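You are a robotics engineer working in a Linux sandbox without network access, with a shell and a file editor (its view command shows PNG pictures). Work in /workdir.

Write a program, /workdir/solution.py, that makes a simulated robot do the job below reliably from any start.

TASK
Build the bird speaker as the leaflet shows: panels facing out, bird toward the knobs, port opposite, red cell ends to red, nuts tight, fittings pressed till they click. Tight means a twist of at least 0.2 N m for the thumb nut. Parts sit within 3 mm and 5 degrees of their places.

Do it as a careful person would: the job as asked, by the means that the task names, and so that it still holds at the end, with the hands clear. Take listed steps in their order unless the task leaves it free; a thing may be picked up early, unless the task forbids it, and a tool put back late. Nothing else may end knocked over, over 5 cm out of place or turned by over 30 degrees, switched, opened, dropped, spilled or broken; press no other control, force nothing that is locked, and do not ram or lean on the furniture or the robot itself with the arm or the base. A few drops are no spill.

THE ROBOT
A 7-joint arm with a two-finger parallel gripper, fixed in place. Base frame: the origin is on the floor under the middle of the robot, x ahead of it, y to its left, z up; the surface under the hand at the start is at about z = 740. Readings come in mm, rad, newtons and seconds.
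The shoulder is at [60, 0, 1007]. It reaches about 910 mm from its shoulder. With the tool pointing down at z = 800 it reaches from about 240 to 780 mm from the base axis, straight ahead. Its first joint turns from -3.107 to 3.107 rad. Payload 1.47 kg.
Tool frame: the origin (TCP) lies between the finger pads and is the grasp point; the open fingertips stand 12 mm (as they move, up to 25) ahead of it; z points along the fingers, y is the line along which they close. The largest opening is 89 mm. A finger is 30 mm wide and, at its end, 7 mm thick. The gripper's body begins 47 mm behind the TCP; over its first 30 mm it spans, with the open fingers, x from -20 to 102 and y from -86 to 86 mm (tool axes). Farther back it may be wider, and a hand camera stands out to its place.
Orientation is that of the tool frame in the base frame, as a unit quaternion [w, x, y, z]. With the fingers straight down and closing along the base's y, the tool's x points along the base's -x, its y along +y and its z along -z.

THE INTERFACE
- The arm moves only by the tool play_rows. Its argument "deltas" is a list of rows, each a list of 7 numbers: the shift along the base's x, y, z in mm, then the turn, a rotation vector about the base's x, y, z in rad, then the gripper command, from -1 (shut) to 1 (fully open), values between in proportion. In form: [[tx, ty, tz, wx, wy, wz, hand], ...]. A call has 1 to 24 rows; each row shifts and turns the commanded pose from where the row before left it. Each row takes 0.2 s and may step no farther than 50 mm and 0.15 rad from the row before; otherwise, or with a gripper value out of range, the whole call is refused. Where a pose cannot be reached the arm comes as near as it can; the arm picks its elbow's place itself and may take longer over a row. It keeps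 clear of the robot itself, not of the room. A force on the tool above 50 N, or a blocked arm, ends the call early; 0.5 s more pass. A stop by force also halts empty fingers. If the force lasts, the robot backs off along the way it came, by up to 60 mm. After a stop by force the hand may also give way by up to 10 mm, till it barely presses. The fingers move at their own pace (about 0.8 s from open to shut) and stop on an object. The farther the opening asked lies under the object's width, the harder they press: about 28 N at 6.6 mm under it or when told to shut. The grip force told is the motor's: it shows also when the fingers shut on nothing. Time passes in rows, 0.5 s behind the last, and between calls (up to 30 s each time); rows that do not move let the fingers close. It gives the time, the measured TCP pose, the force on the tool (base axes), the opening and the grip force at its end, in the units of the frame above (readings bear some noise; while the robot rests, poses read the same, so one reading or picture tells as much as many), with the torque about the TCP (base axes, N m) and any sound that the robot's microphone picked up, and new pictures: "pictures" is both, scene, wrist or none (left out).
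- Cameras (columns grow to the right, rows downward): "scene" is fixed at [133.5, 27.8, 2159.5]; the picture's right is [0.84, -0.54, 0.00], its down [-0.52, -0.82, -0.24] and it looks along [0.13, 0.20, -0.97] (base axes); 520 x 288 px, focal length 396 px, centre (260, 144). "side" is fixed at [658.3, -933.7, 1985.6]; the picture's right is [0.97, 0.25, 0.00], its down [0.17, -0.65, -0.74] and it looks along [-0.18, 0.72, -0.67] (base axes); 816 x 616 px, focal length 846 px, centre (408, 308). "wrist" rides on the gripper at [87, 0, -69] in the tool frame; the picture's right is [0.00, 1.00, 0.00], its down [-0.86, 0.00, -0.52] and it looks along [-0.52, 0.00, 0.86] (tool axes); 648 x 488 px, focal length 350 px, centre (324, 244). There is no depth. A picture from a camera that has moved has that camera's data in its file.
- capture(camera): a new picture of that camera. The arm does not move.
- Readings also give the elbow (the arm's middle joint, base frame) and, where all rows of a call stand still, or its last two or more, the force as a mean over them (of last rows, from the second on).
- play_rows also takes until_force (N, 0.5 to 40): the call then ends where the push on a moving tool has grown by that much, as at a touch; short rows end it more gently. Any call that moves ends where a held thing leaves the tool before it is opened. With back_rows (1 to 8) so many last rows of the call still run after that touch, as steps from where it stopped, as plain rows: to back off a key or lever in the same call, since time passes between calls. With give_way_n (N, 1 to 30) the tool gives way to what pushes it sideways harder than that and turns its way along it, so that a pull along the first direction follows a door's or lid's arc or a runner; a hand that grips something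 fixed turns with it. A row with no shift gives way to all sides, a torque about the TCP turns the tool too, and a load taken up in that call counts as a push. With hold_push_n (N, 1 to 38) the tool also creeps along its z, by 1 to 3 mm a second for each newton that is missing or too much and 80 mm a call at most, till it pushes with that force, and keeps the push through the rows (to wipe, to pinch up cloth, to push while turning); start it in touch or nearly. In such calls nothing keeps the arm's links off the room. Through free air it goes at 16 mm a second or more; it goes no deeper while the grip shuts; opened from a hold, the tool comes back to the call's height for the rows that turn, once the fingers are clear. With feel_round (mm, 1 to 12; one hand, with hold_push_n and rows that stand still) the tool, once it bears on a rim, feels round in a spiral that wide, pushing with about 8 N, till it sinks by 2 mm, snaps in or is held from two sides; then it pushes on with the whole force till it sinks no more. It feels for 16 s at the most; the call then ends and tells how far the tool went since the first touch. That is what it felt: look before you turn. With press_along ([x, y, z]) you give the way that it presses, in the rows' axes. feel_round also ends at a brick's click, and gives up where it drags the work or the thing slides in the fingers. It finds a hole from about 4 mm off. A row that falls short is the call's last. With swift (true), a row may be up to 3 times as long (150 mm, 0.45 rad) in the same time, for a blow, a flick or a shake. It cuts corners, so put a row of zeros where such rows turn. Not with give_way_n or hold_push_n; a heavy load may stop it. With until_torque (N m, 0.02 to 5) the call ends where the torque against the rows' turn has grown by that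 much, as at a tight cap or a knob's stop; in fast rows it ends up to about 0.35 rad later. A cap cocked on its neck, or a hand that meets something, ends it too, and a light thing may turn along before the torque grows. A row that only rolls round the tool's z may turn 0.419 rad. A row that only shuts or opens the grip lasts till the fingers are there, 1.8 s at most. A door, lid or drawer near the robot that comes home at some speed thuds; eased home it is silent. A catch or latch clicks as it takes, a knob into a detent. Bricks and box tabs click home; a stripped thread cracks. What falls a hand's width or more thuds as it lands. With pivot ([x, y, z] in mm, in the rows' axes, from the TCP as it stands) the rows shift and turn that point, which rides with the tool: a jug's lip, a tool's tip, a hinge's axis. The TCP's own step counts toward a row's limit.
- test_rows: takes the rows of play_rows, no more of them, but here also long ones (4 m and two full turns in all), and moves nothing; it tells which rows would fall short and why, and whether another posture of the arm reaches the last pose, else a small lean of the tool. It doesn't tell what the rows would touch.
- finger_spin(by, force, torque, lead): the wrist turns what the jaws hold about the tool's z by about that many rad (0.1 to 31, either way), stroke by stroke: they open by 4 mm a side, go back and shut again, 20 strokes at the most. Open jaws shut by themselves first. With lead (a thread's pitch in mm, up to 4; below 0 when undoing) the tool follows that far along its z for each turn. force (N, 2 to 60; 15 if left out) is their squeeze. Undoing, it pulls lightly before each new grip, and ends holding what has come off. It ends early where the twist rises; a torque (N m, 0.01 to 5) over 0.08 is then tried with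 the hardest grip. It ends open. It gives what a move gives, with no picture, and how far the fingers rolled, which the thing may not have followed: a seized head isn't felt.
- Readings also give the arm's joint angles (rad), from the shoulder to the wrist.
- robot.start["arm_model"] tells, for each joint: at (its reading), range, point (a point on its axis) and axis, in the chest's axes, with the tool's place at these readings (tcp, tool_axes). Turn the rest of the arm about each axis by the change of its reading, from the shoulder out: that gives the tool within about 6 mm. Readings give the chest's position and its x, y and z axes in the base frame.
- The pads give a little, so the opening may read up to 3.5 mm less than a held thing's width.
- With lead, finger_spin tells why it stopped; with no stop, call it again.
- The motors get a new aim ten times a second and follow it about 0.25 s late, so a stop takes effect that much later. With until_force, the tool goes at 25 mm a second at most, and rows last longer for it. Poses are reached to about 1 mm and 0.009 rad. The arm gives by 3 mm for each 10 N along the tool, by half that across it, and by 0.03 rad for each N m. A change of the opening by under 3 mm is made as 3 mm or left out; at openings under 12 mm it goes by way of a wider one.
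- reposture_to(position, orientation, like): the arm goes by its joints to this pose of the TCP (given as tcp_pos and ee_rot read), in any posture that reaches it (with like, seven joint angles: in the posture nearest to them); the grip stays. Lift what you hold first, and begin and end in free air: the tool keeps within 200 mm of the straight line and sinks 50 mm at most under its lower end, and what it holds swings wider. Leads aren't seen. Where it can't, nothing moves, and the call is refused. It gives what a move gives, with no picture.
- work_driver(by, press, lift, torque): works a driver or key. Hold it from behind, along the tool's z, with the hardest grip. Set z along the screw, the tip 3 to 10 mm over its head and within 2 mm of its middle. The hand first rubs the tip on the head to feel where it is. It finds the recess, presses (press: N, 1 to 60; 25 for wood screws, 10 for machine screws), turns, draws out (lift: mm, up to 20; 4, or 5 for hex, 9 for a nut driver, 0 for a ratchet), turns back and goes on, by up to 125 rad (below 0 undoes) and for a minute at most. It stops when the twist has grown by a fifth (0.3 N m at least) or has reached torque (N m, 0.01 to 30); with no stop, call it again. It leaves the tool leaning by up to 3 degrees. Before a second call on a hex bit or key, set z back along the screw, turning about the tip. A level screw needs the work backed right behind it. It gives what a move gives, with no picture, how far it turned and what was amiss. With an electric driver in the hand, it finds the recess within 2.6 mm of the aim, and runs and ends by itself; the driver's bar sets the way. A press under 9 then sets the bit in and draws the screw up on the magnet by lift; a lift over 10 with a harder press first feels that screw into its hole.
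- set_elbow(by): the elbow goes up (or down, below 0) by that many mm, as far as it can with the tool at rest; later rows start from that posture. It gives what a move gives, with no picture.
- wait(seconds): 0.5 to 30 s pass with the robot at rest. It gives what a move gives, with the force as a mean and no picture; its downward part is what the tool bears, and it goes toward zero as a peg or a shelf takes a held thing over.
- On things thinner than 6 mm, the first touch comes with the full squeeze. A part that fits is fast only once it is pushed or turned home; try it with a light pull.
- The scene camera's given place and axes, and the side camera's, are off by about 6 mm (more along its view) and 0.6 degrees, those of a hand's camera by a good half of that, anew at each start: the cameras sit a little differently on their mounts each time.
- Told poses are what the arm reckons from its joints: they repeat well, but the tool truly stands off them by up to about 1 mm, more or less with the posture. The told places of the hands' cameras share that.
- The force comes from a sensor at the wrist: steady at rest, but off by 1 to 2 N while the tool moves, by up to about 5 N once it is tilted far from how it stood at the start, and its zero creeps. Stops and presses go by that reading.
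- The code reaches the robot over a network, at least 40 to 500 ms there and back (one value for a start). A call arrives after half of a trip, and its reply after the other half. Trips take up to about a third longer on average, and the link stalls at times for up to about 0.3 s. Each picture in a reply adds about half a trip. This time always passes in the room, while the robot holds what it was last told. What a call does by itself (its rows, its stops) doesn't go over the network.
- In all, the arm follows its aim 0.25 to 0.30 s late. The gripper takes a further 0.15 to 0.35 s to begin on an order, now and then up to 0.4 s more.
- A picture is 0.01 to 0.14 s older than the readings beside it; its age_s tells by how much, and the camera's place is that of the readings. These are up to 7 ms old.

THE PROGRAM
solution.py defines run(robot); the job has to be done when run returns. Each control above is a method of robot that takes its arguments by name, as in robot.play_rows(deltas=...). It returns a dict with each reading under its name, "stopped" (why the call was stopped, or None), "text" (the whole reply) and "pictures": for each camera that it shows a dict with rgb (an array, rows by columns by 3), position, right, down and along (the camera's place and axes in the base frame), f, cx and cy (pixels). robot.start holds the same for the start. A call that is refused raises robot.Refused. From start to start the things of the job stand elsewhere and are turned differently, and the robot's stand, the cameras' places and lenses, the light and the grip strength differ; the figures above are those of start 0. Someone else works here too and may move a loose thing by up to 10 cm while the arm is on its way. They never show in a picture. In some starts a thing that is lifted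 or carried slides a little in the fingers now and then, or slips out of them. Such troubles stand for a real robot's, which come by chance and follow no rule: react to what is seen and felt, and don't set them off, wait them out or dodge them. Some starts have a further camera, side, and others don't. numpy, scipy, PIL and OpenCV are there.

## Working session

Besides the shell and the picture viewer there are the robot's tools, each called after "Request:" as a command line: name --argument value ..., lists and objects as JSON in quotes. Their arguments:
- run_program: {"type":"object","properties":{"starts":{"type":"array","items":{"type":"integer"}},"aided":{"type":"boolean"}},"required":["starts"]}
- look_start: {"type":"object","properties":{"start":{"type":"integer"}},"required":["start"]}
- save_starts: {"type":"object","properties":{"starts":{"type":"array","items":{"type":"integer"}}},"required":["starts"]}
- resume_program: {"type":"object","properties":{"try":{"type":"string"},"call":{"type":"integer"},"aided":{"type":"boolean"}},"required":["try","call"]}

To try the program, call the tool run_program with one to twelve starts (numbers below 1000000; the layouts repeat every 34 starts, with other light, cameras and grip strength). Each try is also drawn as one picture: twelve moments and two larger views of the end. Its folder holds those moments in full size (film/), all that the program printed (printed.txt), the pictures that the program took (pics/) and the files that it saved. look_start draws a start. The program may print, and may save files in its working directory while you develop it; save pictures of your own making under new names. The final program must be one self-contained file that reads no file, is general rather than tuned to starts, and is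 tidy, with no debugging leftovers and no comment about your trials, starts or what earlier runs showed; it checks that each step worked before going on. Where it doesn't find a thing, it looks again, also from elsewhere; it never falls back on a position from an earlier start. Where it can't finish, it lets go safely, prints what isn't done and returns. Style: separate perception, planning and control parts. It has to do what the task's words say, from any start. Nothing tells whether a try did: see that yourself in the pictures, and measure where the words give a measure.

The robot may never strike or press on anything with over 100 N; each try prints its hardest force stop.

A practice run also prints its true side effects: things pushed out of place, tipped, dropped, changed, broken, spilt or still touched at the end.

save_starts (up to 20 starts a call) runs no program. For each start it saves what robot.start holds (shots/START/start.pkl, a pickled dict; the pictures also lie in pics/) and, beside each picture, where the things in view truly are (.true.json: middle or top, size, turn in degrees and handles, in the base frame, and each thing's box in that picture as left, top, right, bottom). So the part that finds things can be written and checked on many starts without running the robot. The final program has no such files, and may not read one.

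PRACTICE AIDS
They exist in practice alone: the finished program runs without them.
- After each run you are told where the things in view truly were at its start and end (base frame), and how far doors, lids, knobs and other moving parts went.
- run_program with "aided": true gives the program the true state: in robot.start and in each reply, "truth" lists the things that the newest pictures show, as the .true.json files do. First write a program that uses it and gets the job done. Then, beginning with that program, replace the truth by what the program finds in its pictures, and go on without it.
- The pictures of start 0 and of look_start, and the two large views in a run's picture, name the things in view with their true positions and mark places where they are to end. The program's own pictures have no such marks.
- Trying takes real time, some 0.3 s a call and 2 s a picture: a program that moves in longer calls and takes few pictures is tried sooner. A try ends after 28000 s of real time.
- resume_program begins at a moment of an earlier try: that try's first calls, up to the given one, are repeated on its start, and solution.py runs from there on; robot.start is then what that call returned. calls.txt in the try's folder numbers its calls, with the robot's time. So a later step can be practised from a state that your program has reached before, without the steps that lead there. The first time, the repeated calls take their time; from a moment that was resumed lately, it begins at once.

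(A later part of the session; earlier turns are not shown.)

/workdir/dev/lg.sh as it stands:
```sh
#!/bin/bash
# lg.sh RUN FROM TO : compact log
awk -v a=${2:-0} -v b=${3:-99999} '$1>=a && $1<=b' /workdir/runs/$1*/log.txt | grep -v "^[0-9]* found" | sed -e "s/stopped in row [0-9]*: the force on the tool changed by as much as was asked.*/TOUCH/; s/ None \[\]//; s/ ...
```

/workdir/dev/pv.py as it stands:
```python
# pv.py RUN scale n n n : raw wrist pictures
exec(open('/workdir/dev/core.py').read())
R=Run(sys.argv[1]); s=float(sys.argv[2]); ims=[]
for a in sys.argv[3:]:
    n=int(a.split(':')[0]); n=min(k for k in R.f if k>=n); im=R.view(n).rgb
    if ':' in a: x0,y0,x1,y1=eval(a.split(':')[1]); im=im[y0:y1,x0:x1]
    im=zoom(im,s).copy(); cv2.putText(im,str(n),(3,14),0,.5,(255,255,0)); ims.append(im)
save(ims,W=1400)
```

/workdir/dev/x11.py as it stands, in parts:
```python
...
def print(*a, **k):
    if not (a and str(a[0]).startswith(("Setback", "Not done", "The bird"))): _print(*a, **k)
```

```bash
cd /workdir && echo "=== 5023"; W=170 dev/lg.sh 055_start5023 318 400 | head -120; ls runs/055_start5023 | head -50
```

```text
=== 5023
320 plinth 0.66 [-0.1 -0.2 -0.1 | -0 -0 -3]
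320 seated 0.67 0.70 [0.0 -0.0 -1.2 | 5 1 1]
320 ===== 7 port panel t 926.60
322 spot 0.71 0.91 [0.1 2.9 -0.2 | 68 1 2]
322 panel 0.08 -0.09 0.15
323 spot 0.78 0.91 [0.2 0.0 0.0 | 8 0 -1]
323 panel 0.08 0.07 0.53
324 spot 0.79 0.91 [0.1 0.6 -0.0 | 12 -0 1]
324 panel 0.08 0.07 0.53
325 spot 0.80 0.91 [-0.3 0.4 -0.1 | 9 -0 5]
325 panel 0.04 1.15 0.06
326 spot 0.80 0.91 [0.2 0.4 0.1 | -4 0 0]
326 plan 0.28 0.00 0.00 0.00
327 spot 0.66 0.71 [0.1 -0.1 -0.1 | 0 0 -1]
331 grip 8.00 28.10 [0.2 0. 0. ] [-0.1 0.2 -0.5 | -3 -6 4]
334 SETBACK the arm was stopped: stopped in row 4: the held thing left the tool; the commanded pose is now the measured one None
338 search panel 0.42 [528.3 570.5 795.3] 18.61
338 search panel 0.42 [528.3 570.5 795.3] 18.61
341 plinth 0.69 [0.0 0.2 -0.1 | -0 -0 4]
341 seated 0.32 0.00 [-0.0 -0.1 1.3 | 18 -1 0]
341 lacking panel
346 hint panel 0.64 0.47 [133.81 32.74 781.18]
346 hint panel 0.47 0.36 [745.2 532.57 792.53]
346 hint panel 0.00 0.24 [362.06 667.87 792.02]
346 hint panel 0.00 0.00 [706.52 688.2 748.95]
347 SETBACK the arm was stopped: it fell short None
349 SETBACK the arm was stopped: it fell short None
355 plinth 0.69 [-0.0 0.2 -0.1 | -0 -0 0]
358 plinth 0.70 [0.1 -0.1 -0.0 | -0 -0 0]
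358 seated 0.38 0.00 [-0.0 -0.0 1.4 | 12 0 4]
358 lacking panel
363 hint panel 0.71 0.54 [744.72 533.36 792.74]
363 hint panel 0.55 0.42 [133.81 33.41 780.72]
363 hint panel 0.00 0.25 [364.59 667.05 790.63]
363 hint panel 0.00 0.00 [706.43 683.75 748.95]
366 search panel 0.08 [704.8 716.2 749. ] 90.00
366 search panel 0.08 [780.4 647.8 744. ] 89.81
367 SETBACK the arm was stopped: it fell short None
371 plinth 0.71 [-0.1 -0.1 -0.4 | -0 -0 1]
374 plinth 0.69 [-0.3 0.2 0.1 | -0 -0 1]
374 seated 0.32 0.00 [0.0 0.0 0.7 | 4 6 8]
374 lacking panel
381 hint panel 0.86 0.66 [750.29 538.64 793.18]
381 hint panel 0.55 0.44 [134.41 33.06 780.77]
381 hint panel 0.00 0.24 [362.98 666.95 791.65]
381 hint panel 0.00 0.00 [706.21 684.08 748.95]
384 search panel 0.08 [752.4 687.3 743.9] 89.95
384 search panel 0.08 [760.3 695.1 748.9] 89.97
385 SETBACK the arm was stopped: it fell short None
389 plinth 0.68 [0.2 0.1 0.0 | -0 0 0]
392 plinth 0.67 [0.3 -0.2 -0.0 | -0 -0 -4]
392 seated 0.36 0.00 [0.0 -0.1 1.5 | 14 2 8]
392 lacking panel
397 hint panel 0.58 0.43 [134.38 33.31 781.11]
397 hint panel 0.51 0.37 [553.05 541.58 792.23]
397 hint panel 0.45 0.34 [745.39 532.5 792.61]
397 hint panel 0.00 0.17 [382.15 651.68 789.87]
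397 hint panel 0.00 0.00 [712.78 674.43 748.95]
398 SETBACK the arm was stopped: it fell short None
400 SETBACK the arm was stopped: it fell short None
calls.txt
film
film.png
log.txt
o_0003_001_survey.jpg
o_0008_002_survey.jpg
o_0009_003_survey.jpg
o_0027_004_spot.jpg
o_0033_005_sight.jpg
o_0034_006_sight.jpg
o_0052_007_seated.jpg
o_0054_008_spot.jpg
o_0068_009_found.jpg
o_0068_012_spot.jpg
o_0068_015_spot.jpg
o_0068_018_spot.jpg
o_0068_021_spot.jpg
o_0069_010_found.jpg
o_0069_013_spot.jpg
o_0069_016_spot.jpg
o_0069_019_spot.jpg
o_0069_022_spot.jpg
o_0069_027_found.jpg
o_0070_011_found.jpg
o_0070_014_spot.jpg
o_0070_017_spot.jpg
o_0070_020_spot.jpg
o_0070_023_spot.jpg
o_0072_024_found.jpg
o_0074_025_found.jpg
o_0075_026_found.jpg
o_0076_028_spot.jpg
o_0088_029_found.jpg
o_0088_032_spot.jpg
o_0088_035_spot.jpg
o_0089_030_found.jpg
o_0089_033_spot.jpg
o_0089_036_spot.jpg
o_0089_041_found.jpg
o_0090_031_found.jpg
o_0090_034_spot.jpg
o_0090_037_spot.jpg
o_0092_038_found.jpg
o_0094_039_found.jpg
o_0096_040_found.jpg
o_0098_042_spot.jpg
o_0105_043_sight.jpg
o_0106_044_sight.jpg
o_0127_045_seated.jpg
o_0128_046_spot.jpg
```

```bash
cd /workdir && python3 dev/pv.py 055_start5023 0.7 327 336 337 338 342 343 344 345 346; sed -n 326,345p runs/055_start5023/calls.txt | tr '\n' ';'; ls v | head -30; cat dev/core.py
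```

```text
326 944.0 s play_rows;327 948.3 s play_rows;328 949.6 s play_rows;329 951.0 s play_rows;330 952.0 s play_rows;331 953.5 s play_rows;332 954.7 s play_rows;333 960.1 s play_rows;334 961.4 s play_rows;335 962.2 s play_rows;336 966.2 s play_rows;337 969.1 s play_rows;338 971.9 s play_rows;339 1004.8 s play_rows;340 1007.6 s play_rows;341 1010.4 s play_rows;342 1014.1 s play_rows;343 1016.3 s play_rows;344 1019.0 s play_rows;345 1021.5 s play_rows;cells.png
end0.png
end1.png
end2.png
ends.png
leaf.png
m.png
m1.png
m2.png
mc1.txt
n.png
side_a.png
side_b.png
import sys,pickle,glob,time
for f in sorted(glob.glob('/workdir/src/[a-y]_*.py')): exec(compile(open(f).read(),f,'exec'))
def note(*a): print(*a) if VERBOSE else None
def show(*a): pass
trace=show; VERBOSE=False
import os; os.system('rm -f /workdir/v/m.png')
np.set_printoptions(suppress=True,linewidth=200,precision=3)
def load(run): return pickle.load(open(f'/workdir/runs/{run}/log.pkl','rb'))
def truth(L):
    T={}
    for e in L:
        for t in e['truth'] or []: T[(t['name'],tuple(t['centre']))]=t
    return list(T.values())
def mkview(pic,w,mount):
    v=View(pic,w,mount); v.rgb=pic['rgb']; return v
def views(L,name,mount): return [mkview(e['pic'],e['w'],mount) for e in L if e['name']==name]
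def overlay(view,items,s=3,others=(),crop=True,pad=25):
    im=cv2.resize(view.rgb,None,fx=s,fy=s,interpolation=cv2.INTER_CUBIC); A=[]
    for shape,frame in items:
        P,T=visible_edges(view,shape,frame,[o for o in list(items)+list(others) if o[1] is not frame])
        if not len(P): continue
        uv=(view.project(carry(frame,P))+.5)*s-.5; A.append(uv); k=2 if s>1.4 else 1
        for u,v in uv: im[int(round(v)):int(round(v))+k,int(round(u)):int(round(u))+k]=(0,255,0)
    if crop and A:
        A=np.vstack(A); lo=np.maximum(A.min(0)-pad,0).astype(int); hi=(A.max(0)+pad).astype(int); im=im[lo[1]:hi[1],lo[0]:hi[0]]
    return im
def save(ims,fn='/workdir/v/m.png',W=1950):
    x=y=h=0; pos=[]
    for i in ims:
        if x+i.shape[1]>W and x: x=0;y+=h;h=0
        pos.append((x,y)); x+=i.shape[1]+2; h=max(h,i.shape[0]+2)
    C=np.zeros((y+h,max(p[0]+i.shape[1] for p,i in zip(pos,ims)),3),np.uint8)
    for (x,y),i in zip(pos,ims): C[y:y+i.shape[0],x:x+i.shape[1]]=i
    cv2.imwrite(fn,C[...,::-1])
import json
class Run:
    def __init__(s,name):
        s.d=sorted(glob.glob(f'/workdir/runs/{name}*'))[0]; s.w=pickle.load(open(s.d+'/widths.pkl','rb'))
        fs=sorted(glob.glob(s.d+'/pics/*_wrist.png'),key=lambda f:int(f.split('/')[-1].split('_')[0]))
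        s.f=dict(zip(s.w,fs[len(fs)-len(s.w):]))
        try: s.states=pickle.load(open(s.d+'/states.pkl','rb')); s.mount=s.states[0]['mount'].copy()
        except Exception: s.states=[]; s.mount=np.eye(4)
        s.truth=[]
        for l in open(s.d+'/replies.txt'):
            if "[('" in l: s.truth.append((int(l.split()[0]),eval(l[l.index("[('"):])))
    def view(s,n):
        p=json.load(open(s.f[n][:-3]+'json')); p['rgb']=cv2.imread(s.f[n])[...,::-1].copy(); v=mkview(p,s.w[n],s.mount); v.call=n; return v
def gam(im,g=.6): return (255*(im/255.)**g).astype(np.uint8)
def zoom(im,s): return cv2.resize(im,None,fx=s,fy=s,interpolation=cv2.INTER_CUBIC)
K={k.name:k for k in (*PARTS,CASE_TRAY,FITTINGS_TRAY,PLINTH,LEAFLET)}
def scene_at(R,built):
    st=[s for s in R.states if s['built']==built][0]; S=Scene(); th=lambda d: d and Thing(**dict(d,kind=K[d['kind']]))
    S.bench=st['bench']; S.plinth=th(st['plinth']); S.leaflet=th(st['leaflet'])
    S.loose=[th(d) for d in st['loose']]
    for k,d in zip((FITTINGS_TRAY,CASE_TRAY),st['trays']): S.trays[k]=Thing(k,max(either_way(d['frame']),key=lambda f:f[:2,1]@f[:2,3]))
    for s in S.to_do[:built]: S.build(s)
    return S
```

View /workdir/runs/055_start5023/film.png

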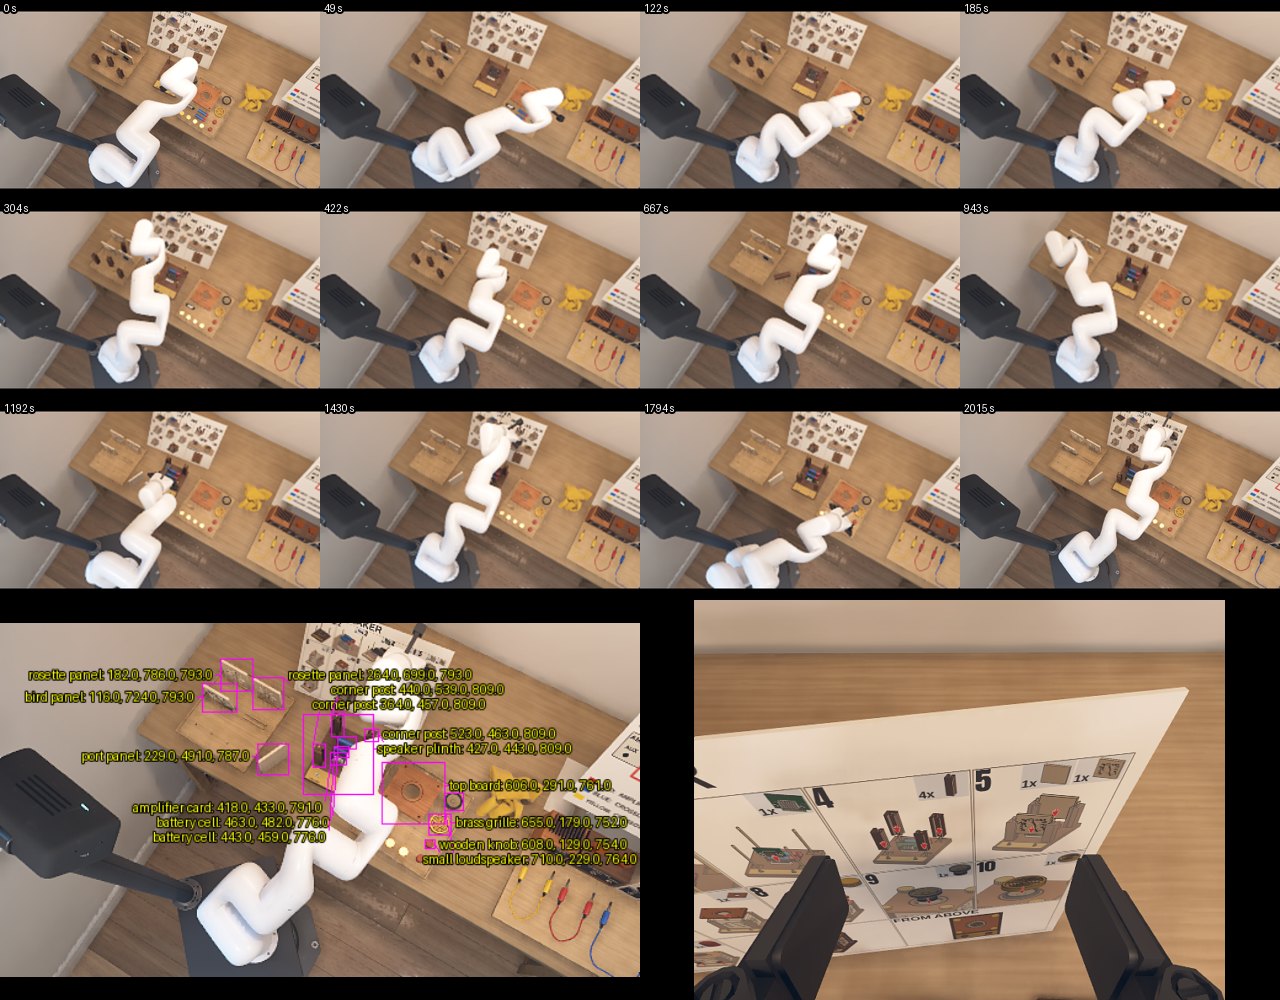

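```bash
cd /workdir && python3 dev/pv.py 055_start5023 0.7 336 337 338 342 343 344 345 346; grep -E "^33[1-8] " runs/055_start5023/replies.txt | cut -c1-260; cat src/d_search.py
```

```text
331 play_rows {} 2 rows [ 0.  0.  0. -0.  0.  0.] hand -1.00 -> t: 953.5 | tcp_pos: [204.6, 642.0, 854.9] | ee_rot: [0.004, 0.401, 0.916, 0.002] | force: [-0.6, -0.3, 0.1] | mean force: [-0.64, -0.4, 0.18] | moment: [0.07, -0.1, 0.01] | width: 8.0 | grip_force
332 play_rows {'until_force': 25.0} 3 rows [ 0.  0. 15.  0. -0.  0.] hand -1.00 -> t: 954.7 | tcp_pos: [203.9, 642.5, 869.8] | ee_rot: [0.003, 0.401, 0.916, 0.003] | force: [-0.6, -0.4, -0.2] | moment: [0.05, -0.1, 0.01] | width: 8.0 | grip_force: 28.2 | joint
333 play_rows {} 24 rows [169.97 -87.02 141.45   0.     0.01  -1.89] hand -1.00 -> t: 960.1 | tcp_pos: [373.1, 555.9, 1011.5] | ee_rot: [0.0, 0.977, 0.214, 0.001] | force: [-1.0, 0.0, -0.4] | moment: [0.0, -0.14, 0.01] | width: 8.0 | grip_force: 27.9 | joint a
334 play_rows {'pictures': 'wrist'} 11 rows [106.23 -54.39  -0.08  -0.     0.01  -1.18] hand -1.00 -> t: 961.4 | tcp_pos: [413.4, 535.7, 1010.7] | ee_rot: [0.0, 1.0, -0.007, 0.0] | force: [-0.8, 0.1, -0.4] | moment: [0.0, -0.12, 0.0] | width: 0.0 | grip_force:
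335 play_rows {} 1 rows [ 0.  0.  0.  0. -0. -0.] hand -1.00 -> t: 962.2 | tcp_pos: [413.4, 535.7, 1010.9] | ee_rot: [-0.001, 1.0, -0.006, 0.001] | force: [-1.0, 0.0, -0.2] | mean force: [-0.91, -0.01, -0.22] | moment: [0.0, -0.16, 0.0] | width: 0.0 | grip_for
336 play_rows {'pictures': 'wrist'} 17 rows [-57.03  18.77  -5.92  -0.    -0.     1.85] hand 1.00 -> t: 966.2 | tcp_pos: [355.9, 554.3, 1004.7] | ee_rot: [-0.001, 0.608, 0.794, 0.001] | force: [-0.6, -0.4, -0.2] | moment: [0.06, -0.1, 0.0] | width: 88.9 | grip
337 play_rows {'pictures': 'wrist'} 11 rows [ -22.21 -141.09  -40.13    0.79   -0.13   -0.71] hand 1.00 -> t: 969.1 | tcp_pos: [334.0, 413.0, 964.1] | ee_rot: [-0.185, 0.806, 0.464, 0.317] | force: [-0.5, 0.1, 0.0] | moment: [-0.02, -0.04, -0.03] | width: 88.9
338 play_rows {'pictures': 'wrist'} 11 rows [121.27  67.14  40.63  -0.51   0.62  -0.71] hand 1.00 -> t: 971.9 | tcp_pos: [454.5, 480.7, 1004.6] | ee_rot: [-0.001, 0.992, 0.13, -0.001] | force: [-0.8, -0.3, 0.2] | moment: [0.06, -0.12, 0.01] | width: 88.9 | gri


# =============================================================================
# Perception: finding things
# =============================================================================

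PLAIN_BACK = 0.022  # a panel's back shows less relief than this
UPRIGHT = 0.3       # a part that leans less is taken as it stands


def halo(points, width):
    """Points that ring the given ones round, at their top and at their foot."""
    angle = spaced(24)
    spokes = np.c_[np.cos(angle), np.sin(angle)]
    hull = cv2.convexHull((points[:, None, :2] + width * spokes).reshape(-1, 2).astype(np.float32))[:, 0]
    hull = np.vstack([hull, hull[:1]])
    run = np.r_[0, np.cumsum(norm(np.diff(hull, axis=0)))]
    ring = np.column_stack([np.interp(angle / (2 * np.pi) * run[-1], run, line) for line in hull.T])
    return np.vstack([np.c_[ring, np.full(len(ring), z)] for z in (points[:, 2].max(), points[:, 2].min())])


def colour_share(views, maps, points):
    """How well sets of points show a colour, over all the views that see them."""
    found, seen = 0.0, 0.1 * points.shape[-2]
    for view, likeness in zip(views, maps):
        values = view.lookup(np.dstack([likeness * view.clear, view.clear]), points).sum(axis=-2)
        found, seen = found + values[..., 0], seen + values[..., 1]
    return found / seen


def colour_guesses(views, kind, rest, near, radius):
    """Poses at which the kind, resting so, has its colours and its surroundings don't; the best first."""
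    size = norm(carry(rest, kind.shape.skin)[:, :2]).max()
    step = np.clip(size / 14, 3, 10)
    paint = [([view.likeness(colour) for view in views], carry(rest, points)) for colour, points in kind.paint]
    anchor = paint[0][1][0] * (1, 1, 0)
    ticks = np.arange(-radius, radius, step)
    grid = np.stack(np.meshgrid(ticks, ticks, [0.0]), -1).reshape(-1, 3)
    grid = grid[norm(grid) < radius] + (near[0], near[1], 0) + anchor
    grid = grid[colour_share(views, paint[0][0], (grid + paint[0][1][0] - anchor)[:, None]) > 0.3]
    repeats = kind.symmetry * kind.guises if abs(rest[2, 2]) > 0.99 else 1
    yaws = np.arange(0, 2 * np.pi / repeats, step / size) if repeats else [0.0]
    ring = halo(carry(rest, kind.shape.skin), 1.5 * step)
    guesses = []
    for yaw in yaws:
        turn = flat(0, 0, 0, yaw)
        origins = grid - carry(turn, anchor)
        origins = origins[colour_share(views, paint[0][0], origins[:, None] + carry(turn, paint[0][1][1::5])) > 0.4]
        inside = [colour_share(views, maps, origins[:, None] + carry(turn, points)) for maps, points in paint]
        outside = colour_share(views, paint[0][0], origins[:, None] + carry(turn, ring))
        scores = np.prod(inside, axis=0) ** (1 / len(paint)) - 0.8 * outside
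        guesses.append(np.c_[scores, origins[:, :2], np.full(len(scores), yaw)])
    guesses = np.vstack(guesses)
    guesses = guesses[guesses[:, 0] > 0.2]
    while len(guesses):
        score, x, y, yaw = guesses[np.argmax(guesses[:, 0])]
        yield score, flat(x, y, 0, yaw) @ rest
        guesses = guesses[norm(guesses[:, 1:3] - (x, y)) > 0.7 * size]


def edge_share(views, shape, frame, others, shifts=np.zeros((1, 3)), expected=0):
    """How well the shape's edge points, or the expected number of them, meet edges in the views; for each of the shifts."""
    met, count = np.zeros(len(shifts)), 0
    for view in views:
        points, tangents = visible_edges(view, shape, frame, others)
        stride, count = 1 + len(points) // 150, count + len(points)
        points, tangents = points[::stride], tangents[::stride]
        right, down = edge_normals(view, frame, points, tangents)[2].T
        grain = view.lookup(view.grain, shifts[:, None] + carry(frame, points))
        met += stride * (grain[..., 0] @ (right ** 2 - down ** 2) + grain[..., 1] @ (2 * right * down))
    return met / (max(count, expected) + 5)


def edge_guesses(views, shape, frames, others, radius=12.0, step=2.0):
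    """Poses near those of a series at which the shape's edges show; the best first."""
    ticks = np.arange(-radius, radius + 0.1, step)
    shifts = np.stack(np.meshgrid(ticks, ticks, [0.0]), -1).reshape(-1, 3)
    shares = np.array([edge_share(views, shape, frame, others, shifts) for frame in frames])
    best = shares.max(axis=1)
    peaks = np.flatnonzero((best >= np.roll(best, 1)) & (best >= np.roll(best, -1)))
    return [shifted(frames[peak], shifts[np.argmax(shares[peak])]) for peak in peaks[np.argsort(-best[peaks])]]


def fit_resting(views, kind, guess, others, shift, turn):
    """Fits a thing that rests as in the guess, but may be off by so much."""
    spread = [shift, shift, 0.3, kind.leans[0] + 1e-4, kind.leans[1] + 1e-4, turn if kind.symmetry else 1e-4]
    return fit_shape(views, kind.shape, guess, spread, others, reach=max(0.7 * shift, 3))


def guise_shares(views, kind, frame, others):
    """How well each of the look-alike turns of a thing agrees with the views."""
    return np.array([edge_share(views, kind.telltale, frame @ flat(0, 0, 0, yaw), others)[0] for yaw in spaced(kind.guises)])


def overlaps(shape, frame, others):
    return any(np.mean(other.gap_to(carry(inverse(place) @ frame, shape.skin)) < 0.5) > 0.2
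               for other, place in around(frame, others, 300))


def find(views, kind, rest, near, radius, count=1, others=()):
    """Up to so many things of a kind within the radius, each with its certainty; the most certain first."""
    found = []
    for score, guess in itertools.islice(colour_guesses(views, kind, rest, near, radius), count + 3):
        if overlaps(kind.shape, guess, others):
            continue
        close = around(guess, others, 250)
        starts = edge_guesses(views, kind.shape, turns(guess, spaced(48)), close)[:2] if kind.guises > 1 else [guess]
        fit = max((fit_resting(views, kind, start, close, 5 + kind.radius / 20, 0.1) for start in starts),
                  key=lambda fit: fit.support)
        if kind.guises > 1:
            yaw = spaced(kind.guises)[np.argmax(guise_shares(views, kind, fit.frame, close))]
            fit = fit_resting(views, kind, fit.frame @ flat(0, 0, 0, yaw), close, 1.0, 0.03)
        found.append((score * fit.support, fit.frame))
    chosen = []
    for certainty, frame in sorted(found, key=lambda entry: -entry[0]):
        if not overlaps(kind.shape, frame, [(kind.shape, place) for _, place in chosen]):
            chosen.append((certainty, frame))
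    return chosen[:count]


def reach_for(views, frame, shift):
    """How many pixels to search for edges that may be off by so many mm."""
    return max(0.7 * shift * np.mean([view.focal / distance(view.camera, frame) for view in views]), 3)


def fit_loose(views, kind, guess, others, shift=2.0, turn=0.04):
    """Fits a part that may lie anyhow."""
    return fit_shape(views, kind.shape, guess, [shift] * 3 + [turn] * 3, others, reach_for(views, guess, shift), pose(kind.fall.middle))


def fit_lying(views, kind, guess, others):
    """Fits a part that lies still on a level floor."""
    pivot = inverse(guess) @ pose(carry(guess, kind.fall.middle))
    for shift, turn in ((6, 0.2), (2, 0.05)):
        fit = fit_shape(views, kind.shape, guess, [shift, shift, 0.4, 0.02, 0.02, turn], others, reach_for(views, guess, shift), pivot)
        guess = fit.frame
    return fit


def polish(views, kind, fit, others):
    """Starts anew from poses round a fit, whose edges may have caught on the wrong ones."""
    middle = pose(kind.fall.middle)
    nudges = [nudge for way in (X, Y, Z, -X, -Y, -Z) for nudge in (pose(3.5 * way), pose(turn=0.14 * way))]
    nudges += about(Z, *spaced(kind.guises)[1:])
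    for _ in range(4):
        fits = [fit_loose(views, kind, fit.frame @ middle @ nudge @ inverse(middle), others, 3, 0.12) for nudge in nudges]
        best = max(fits, key=lambda fit: fit.support)
        if best.support < fit.support + 0.01:
            break
        fit = best
    return fit


def mark_evidence(views, kind, frame):
    """Above 0 if the views show the mark on a part's one end, below 0 if they should and don't."""
    if kind.fall.mark is None:
        return 0.0
    *sets, least = kind.fall.mark
    evidence = []
    for view in views:
        eye = carry(inverse(frame), view.eye)
        if abs(unit(eye)[2]) > 0.3 and not kind.shape.hides(eye, sets[0][:1], 0).any() and view.sees(carry(frame, sets[0])).all():
            first, second = (view.sample(view.tones, view.project(carry(frame, points))[None])[0].mean(axis=0) for points in sets)
            evidence.append(norm(first - second) - least)
    return np.mean(evidence) if evidence else 0.0


def end_for_end(kind, frame):
    middle = pose(kind.fall.middle)
    return frame @ middle @ DOWNWARD @ inverse(middle)


def levelled(kind, frame):
    """A round part's pose, turned about its own axis so that its y lies level."""
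    if kind is CELL:
        return frame @ pose(turn=-np.arctan2(frame[2, 1], frame[2, 2]) * X)
    if kind.symmetry or abs(frame[2, 2]) > np.cos(UPRIGHT):
        return frame
    return frame @ flat(0, 0, 0, np.arctan2(-frame[2, 1], -frame[2, 0]))


def fallen_guesses(views, kind, ways, floors, near, radius, others):
    """Poses at which a part shows its colours, lying in one of these ways; the best first."""
    anyhow, guesses = replace(kind, paint=kind.fall.paint, guises=1), []
    for turn, floor in itertools.product(ways, floors):
        found = itertools.islice(colour_guesses(views, anyhow, kind.lying(turn, floor), near, radius), 8)
        guesses += itertools.islice((entry for entry in found if not overlaps(kind.shape, entry[1], others)), 2)
    return [guess for _, guess in sorted(guesses, key=lambda entry: -entry[0])]


def fit_fallen(views, kind, guess, others):
    close = around(guess, others, 350)
    fit = fit_loose(views, kind, fit_loose(views, kind, guess, close, 6, 0.25).frame, close, 3, 0.12)
    if kind.fall.mark:
        frame = max(fit.frame, end_for_end(kind, fit.frame), key=lambda frame: mark_evidence(views, kind, frame))
        fit = fit_loose(views, kind, frame, close)
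    return fit


def relief_of(view, frame, shift=(0, 0)):
    """The lightness round the middle of a panel's face, by angle and radius."""
    radius, angle = np.meshgrid(np.arange(4.0, 35, 2), spaced(96))
    disc = np.dstack([shift[0] + radius * np.cos(angle), np.full(radius.shape, -5.5), shift[1] + 47 + radius * np.sin(angle)])
    return np.log(view.sample(view.smooth, view.project(carry(frame, disc))).mean(axis=2) + 8)


def read_panel(view, frame):
    """How much relief the near side of a panel shows, and which one it is."""
    readings = []
    for shift in itertools.product(range(-4, 5), range(-8, 9)):
        light = relief_of(view, frame, shift)
        waves = np.square(np.abs(np.fft.rfft(light[:, 4:], axis=0)) / len(light)).mean(axis=1)
        readings.append((np.sqrt(waves[3:].sum()), np.median(light[:, 11:]) - np.median(light[:, :7]),
                         (waves[8] + waves[16]) / waves[3:].sum()))
    relief, dark_middle, eightfold = np.transpose(readings)
    note("panel", relief.min(), dark_middle.max(), eightfold.max())
    if dark_middle.max() > 0.5:
        return dark_middle.max(), "port"
    return relief.min(), "rosette" if eightfold.max() > 0.27 else "bird"


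def carving(view, frame):
    """Where a panel's face shows edges, as a picture at one pixel to the millimetre."""
    x, z = np.meshgrid(np.arange(-42.0, 43), np.arange(5.0, 90))
    light = np.log(view.sample(view.smooth, view.project(carry(frame, np.dstack([x, np.full(x.shape, -8.0), z])))).mean(axis=2) + 8)
    return cv2.GaussianBlur(np.sqrt(np.hypot(*np.gradient(light))), (0, 0), 1.5)


def same_carving(first, second):
    return cv2.matchTemplate(first, second[6:-6, 6:-6], cv2.TM_CCOEFF_NORMED).max()
```

View /workdir/v/m.png

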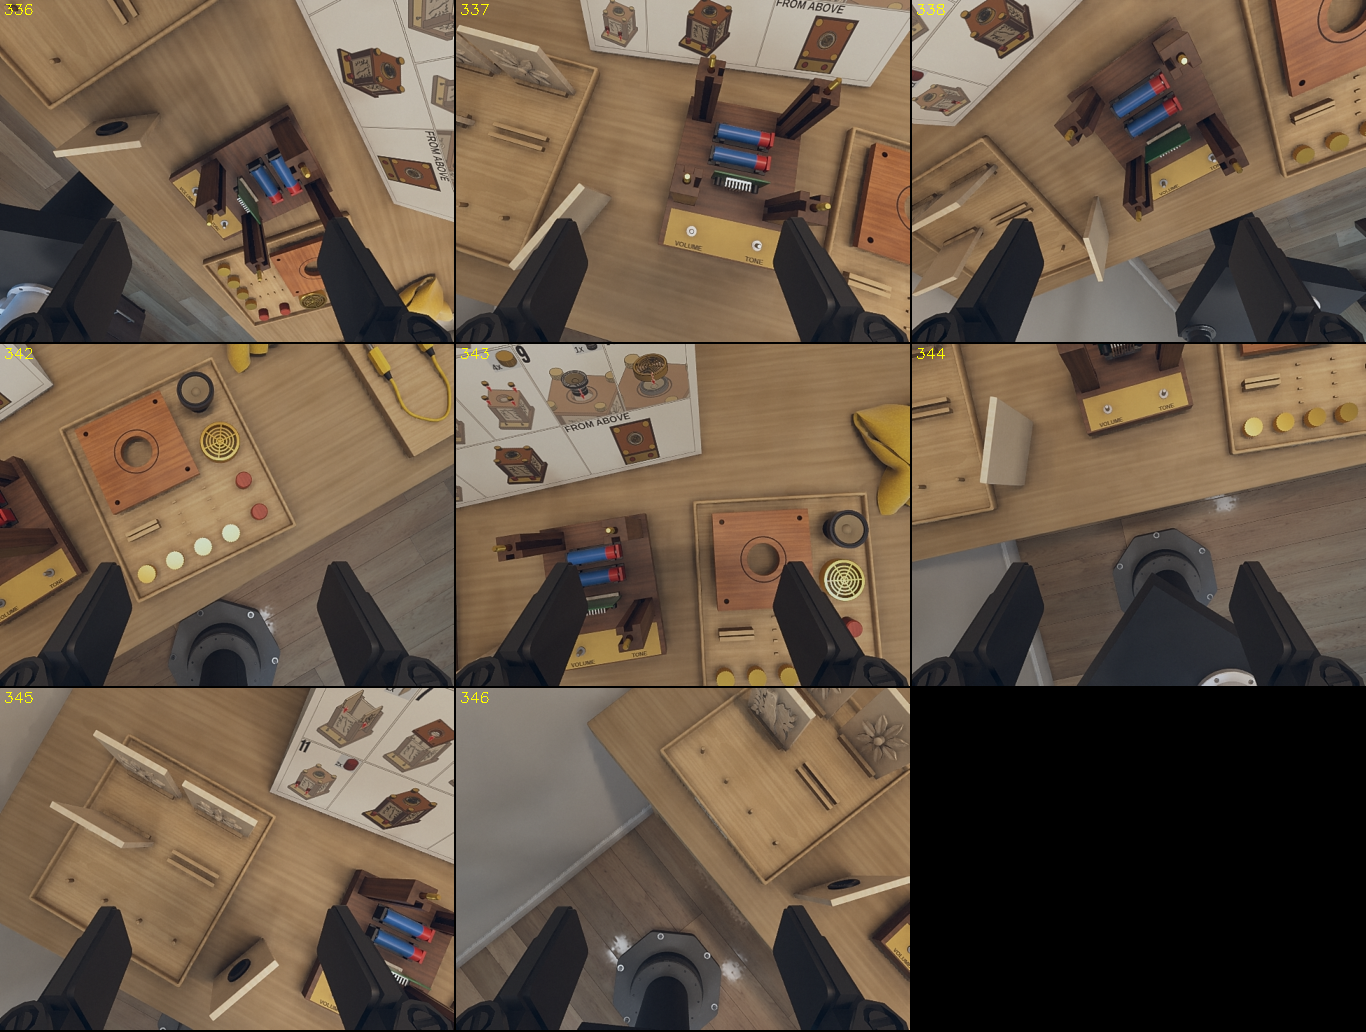

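```bash
cd /workdir && python3 dev/pv.py 055_start131 0.7 859 860 868 869 870 874 875 876; grep -E "^86[4-9] " runs/055_start131/replies.txt | cut -c1-300; cp v/m.png v/m1.png; python3 - <<'EOF'
import cv2,glob,numpy as np
fs=sorted(f for f in glob.glob('/workdir/runs/055_start135/o_*.jpg') if 286<=int(f.split('/')[-1].split('_')[1])<=306)
print([f.split('/')[-1] for f in fs])
EOF
```

```text
864 play_rows {} 2 rows [0. 0. 0. 0. 0. 0.] hand -1.00 -> t: 3285.0 | tcp_pos: [154.9, 621.0, 775.0] | ee_rot: [-0.005, 0.955, -0.015, -0.297] | force: [2.4, -0.6, 5.5] | mean force: [2.07, -0.51, 4.83] | moment: [-0.07, 0.15, -0.01] | width: 22.8 | grip_force: 28.2 | joint angles: [1.028, 0.951, 0.
865 play_rows {'until_force': 25.0} 3 rows [ 0.  0. 15. -0.  0.  0.] hand -1.00 -> t: 3286.6 | tcp_pos: [153.7, 621.1, 788.3] | ee_rot: [-0.005, 0.955, -0.015, -0.297] | force: [1.7, 0.0, 0.8] | moment: [-0.02, 0.19, -0.02] | width: 22.8 | grip_force: 27.6 | joint angles: [1.026, 0.929, 0.314, 1.286
866 play_rows {} 24 rows [ 283.17 -195.02  139.38    1.55   -0.28    1.18] hand -1.00 -> t: 3292.3 | tcp_pos: [436.6, 426.4, 926.9] | ee_rot: [-0.434, 0.577, 0.691, -0.039] | force: [1.1, 1.1, 0.9] | moment: [-0.19, 0.05, 0.13] | width: 22.0 | grip_force: 28.2 | joint angles: [0.108, 0.717, 0.607, 1
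867 play_rows {'pictures': 'wrist'} 14 rows [ 106.19  -73.13 -127.34    0.6    -0.28    0.32] hand -1.00 -> t: 3296.1 | tcp_pos: [543.5, 353.2, 799.2] | ee_rot: [-0.468, 0.306, 0.81, 0.177] | force: [1.7, 0.6, 1.0] | moment: [-0.17, 0.06, 0.18] | width: 22.0 | grip_force: 28.2 | joint angles: [-0.02
868 play_rows {} 15 rows [  0.     0.   126.54  -0.     0.     0.  ] hand -1.00 -> t: 3300.3 | tcp_pos: [543.5, 352.6, 925.1] | ee_rot: [-0.468, 0.306, 0.81, 0.178] | force: [1.7, 0.9, 1.0] | moment: [-0.19, 0.06, 0.2] | width: 22.0 | grip_force: 27.8 | joint angles: [-0.047, 1.021, 0.679, 1.061, 0.
869 play_rows {'pictures': 'wrist'} 12 rows [-314.41  230.08   69.64   -0.72   -0.77   -0.05] hand -1.00 -> t: 3303.7 | tcp_pos: [228.8, 582.4, 994.4] | ee_rot: [0.001, 0.383, 0.924, 0.002] | force: [1.2, 0.4, 1.3] | moment: [-0.08, 0.24, -0.02] | width: 22.0 | grip_force: 28.2 | joint angles: [0.85
['o_0286_113_found.jpg', 'o_0287_114_found.jpg', 'o_0287_119_found.jpg', 'o_0289_115_found.jpg', 'o_0291_116_found.jpg', 'o_0293_117_found.jpg', 'o_0295_118_found.jpg', 'o_0297_120_spot.jpg', 'o_0299_121_spot.jpg', 'o_0300_122_spot.jpg', 'o_0302_123_spot.jpg', 'o_0304_124_spot.jpg']
```

View /workdir/v/m1.png

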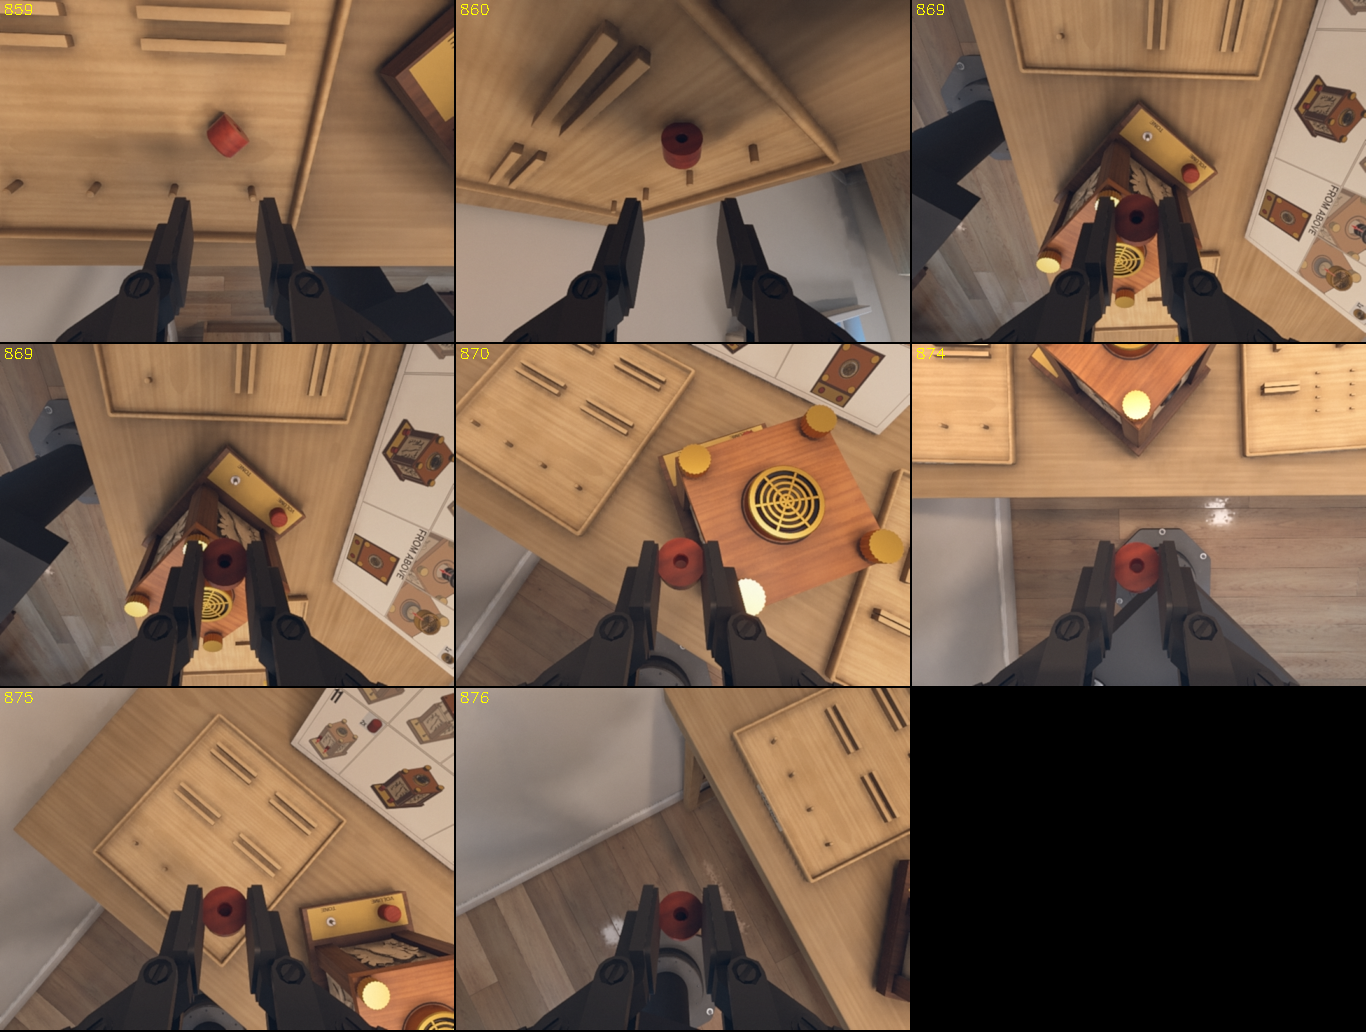

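```bash
cd /workdir && grep -n "class Grip" -A62 src/b_parts.py; grep -n "def knob\|def make_knob\|\"knob\"" -B14 -A3 src/b_parts.py | sed -n 1,60p; python3 - <<'EOF'
import cv2,glob,numpy as np
ims=[cv2.imread(f'/workdir/runs/055_start135/{f}') for f in ['o_0286_113_found.jpg','o_0289_115_found.jpg','o_0291_116_found.jpg','o_0293_117_found.jpg','o_0295_118_found.jpg', 'o_0297_120_spot.jpg', 'o_0299_121_spot.jpg', 'o_0304_124_spot.jpg']]
ims=[cv2.resize(i,None,fx=min(450/i.shape[1],400/i.shape[0]),fy=min(450/i.shape[1],400/i.shape[0])) for i in ims]
C=np.zeros((800,1800,3),np.uint8)
for k,i in enumerate(ims): C[k//4*400:k//4*400+i.shape[0],k%4*450:k%4*450+i.shape[1]]=(255*(i/255.)**.7)
cv2.imwrite('/workdir/v/m1.png',C)
EOF
```

```text
80:class Grip:
81-    tool: np.ndarray    # the tool's pose in the part's frame
82-    width: float
83-    room: float         # how much wider the fingers come
84-    cost: float
85-    tip: float = 0.0    # as they shut, the fingers tip the part by so much about its foot
86-    light: bool = False         # on a low relief, which a hard grip would squeeze out
87-    makeshift: bool = False     # the part may hang askew, or a finger may bear on its relief
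88-
89-    def holds(self, opening, slack):
90-        return -1.3 < opening - self.width < (8 if self.makeshift else slack)
91-
92-    @property
93-    def coming(self):
94-        return self.width + self.room + 170 * abs(self.tip)
95-
96-    @property
97-    def going(self):
98-        return self.width + 0.65 * self.room
99-
100-    def likeness(self, other):
101-        """How far the fingers come to the same places as in another grip, 0 to 1."""
102-        _, closing, pointing = np.sum(self.tool[:3, :3] * other.tool[:3, :3], axis=0)
103-        return np.exp(-(distance(self.tool, other.tool) / 10) ** 2 - (2 - abs(closing) - pointing) / 0.08)
104-
105-    def tipped(self, frame):
106-        return frame @ pose(turn=self.tip * np.cross(self.tool[:3, 1], Z))
107-
108-    def taking(self, frame):
109-        """The tool's pose as it takes a part that stands at this pose."""
110-        return self.tipped(frame) @ self.tool
111-
112-
113-def pinch(point, bite, width, room, yaws, tilts=(0.0,), floor=-np.inf, aside=0.0, cost=0.0):
114-    """Grips from above about a point that lies bite behind the fingertips, which stay over the floor.
115-
116-    They tilt about the line along which the fingers close. With aside the point
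117-    lies that far from the pads' middle, toward their lower corner."""
118-    grips = []
119-    for yaw, tilt in itertools.product(yaws, tilts):
120-        height = max(point[2], floor + bite * np.cos(tilt) + (15.5 - aside) * abs(np.sin(tilt)))
121-        back = pose((aside * np.sign(tilt), 0, bite - finger_length(width)))
122-        tool = flat(*point[:2], height, yaw) @ DOWNWARD @ pose(turn=tilt * Y) @ back
123-        grips.append(Grip(tool, width, room, cost + 3 * abs(tilt)))
124-    return grips
125-
126-
127-def tipping(grips, *angles):
128-    return [replace(grip, tip=tip, cost=grip.cost + 12 * abs(tip)) for grip in grips for tip in both_ways(*angles)]
129-
130-
131-def thumb(top, yaws, tilts=(0.0,), shifts=(0.0,)):
132-    """Ways to press on a part's top with the shut fingers, shifted along their edge."""
133-    return [Grip(grip.tool @ pose(shift * X), 0.0, 0.0, 4 * grip.cost + 0.03 * abs(shift))
134-            for grip in pinch((0, 0, top), 0, 0, 0, yaws, tilts) for shift in shifts]
135-
136-
137-def spaced(count):
138-    return np.arange(count) * 2 * np.pi / count
139-
140-
141-def both_ways(*sizes):
142-    return (0.0, *sizes, *np.negative(sizes))
452-    fall = round_fall(32, 53, [("black", inside)])
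453-    fall.grips += [grip for grip in all_round((0, 0, 6), 33.6, spaced(2), (6, 4, 2))     # on its magnet
454-                   if carry(grip.tool, finger_shape(34).skin)[:, 2].max() < 17]
455-    return Kind("loudspeaker", shape, [("black", band(21.5, 25, 36, 40))], 0, grips, fall=fall)
456-
457-
458-def grille_kind():
459-    shape = Shape(2).cylinder((0, 0), 30, (0, 12.8), rims=(0, 1)).ring((0, 0, 13.3), 25.2)
460-    bars, gaps = (np.vstack([band(radius + shift, radius + shift, 13.1) for radius in (10, 15, 20)]) for shift in (0, 2.5))
461-    return Kind("grille", shape, [("brass", band(26.5, 29, 13.3, 40))], 0,
462-                pinch((0, 0, 8), 5, 60, 10, spaced(24), both_ways(0.15, 0.3, 0.45), floor=2), thumb(13.3, spaced(24), both_ways(0.05)),
463-                fall=round_fall(6.4, 60, [("brass", band(27, 29, 6.4, 40))], (bars, gaps, 0.07)))
464-
465-
466:def knob_kind():
467-    shape = Shape(2).cylinder((0, 0), 12, (0, 15.3), rims=(0, 1)).ring((0, 0, 17), 10.3)
468-    grips = [grip for bite in (9, 5) for grip in
469-             pinch((0, 0, 14), bite, 24, 10, spaced(24), both_ways(0.08, 0.16, 0.3), floor=2.5, cost=0.3 * (9 - bite))]
470:    return Kind("knob", shape, [("red", band(0, 10, 16))], 0, grips, thumb(17, spaced(24), both_ways(0.06, 0.15), both_ways(7)),
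471-                fall=round_fall(8.3, 24, [("red", band(4, 9, 8.3))], bore_mark()))
472-
473-
--
495-def leaflet_steps():
496-    corners = [(a * ROD, b * ROD) for a, b in SIGNS]
497-
498-    def panel(face, yaw):
499-        return Step(face + " panel", PANEL, flat(0, 0, 0, yaw) @ flat(0, -ROD, DECK), POCKET + 100 - DECK, face)
500-
501-    return [*(Step("cell", CELL, flat(0, y, 36.0), 15.0, catch=8.0) for y in (30, -1)),
502-            Step("amplifier card", CARD, flat(0, -32, 24.3), 7.7, catch=5.5),
503-            *(Step("post", POST, flat(*corner, POCKET, yaw), ROD_TOP - POCKET) for corner, yaw in zip(corners, spaced(4))),
504-            panel("port", np.pi), panel("bird", 0), panel("rosette", np.pi / 2), panel("rosette", -np.pi / 2),
505-            Step("top board", BOARD, flat(0, 0, BOX_TOP - 10), ROD_TOP - BOX_TOP + 10),
506-            *(Step("thumb nut", NUT, flat(*corner, BOX_TOP), ROD_TOP - BOX_TOP, catch=THREAD + 1.5) for corner in corners),
507-            Step("loudspeaker", SPEAKER, flat(0, 0, BOX_TOP - 28.5), 28.5),
508-            Step("grille", GRILLE, flat(0, 0, BOX_TOP), 8.0, catch=6.0),
509:            *(Step("knob", KNOB, flat(x, -100, 25.8), 11.8, catch=10.0) for x in (-40, 40))]
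```

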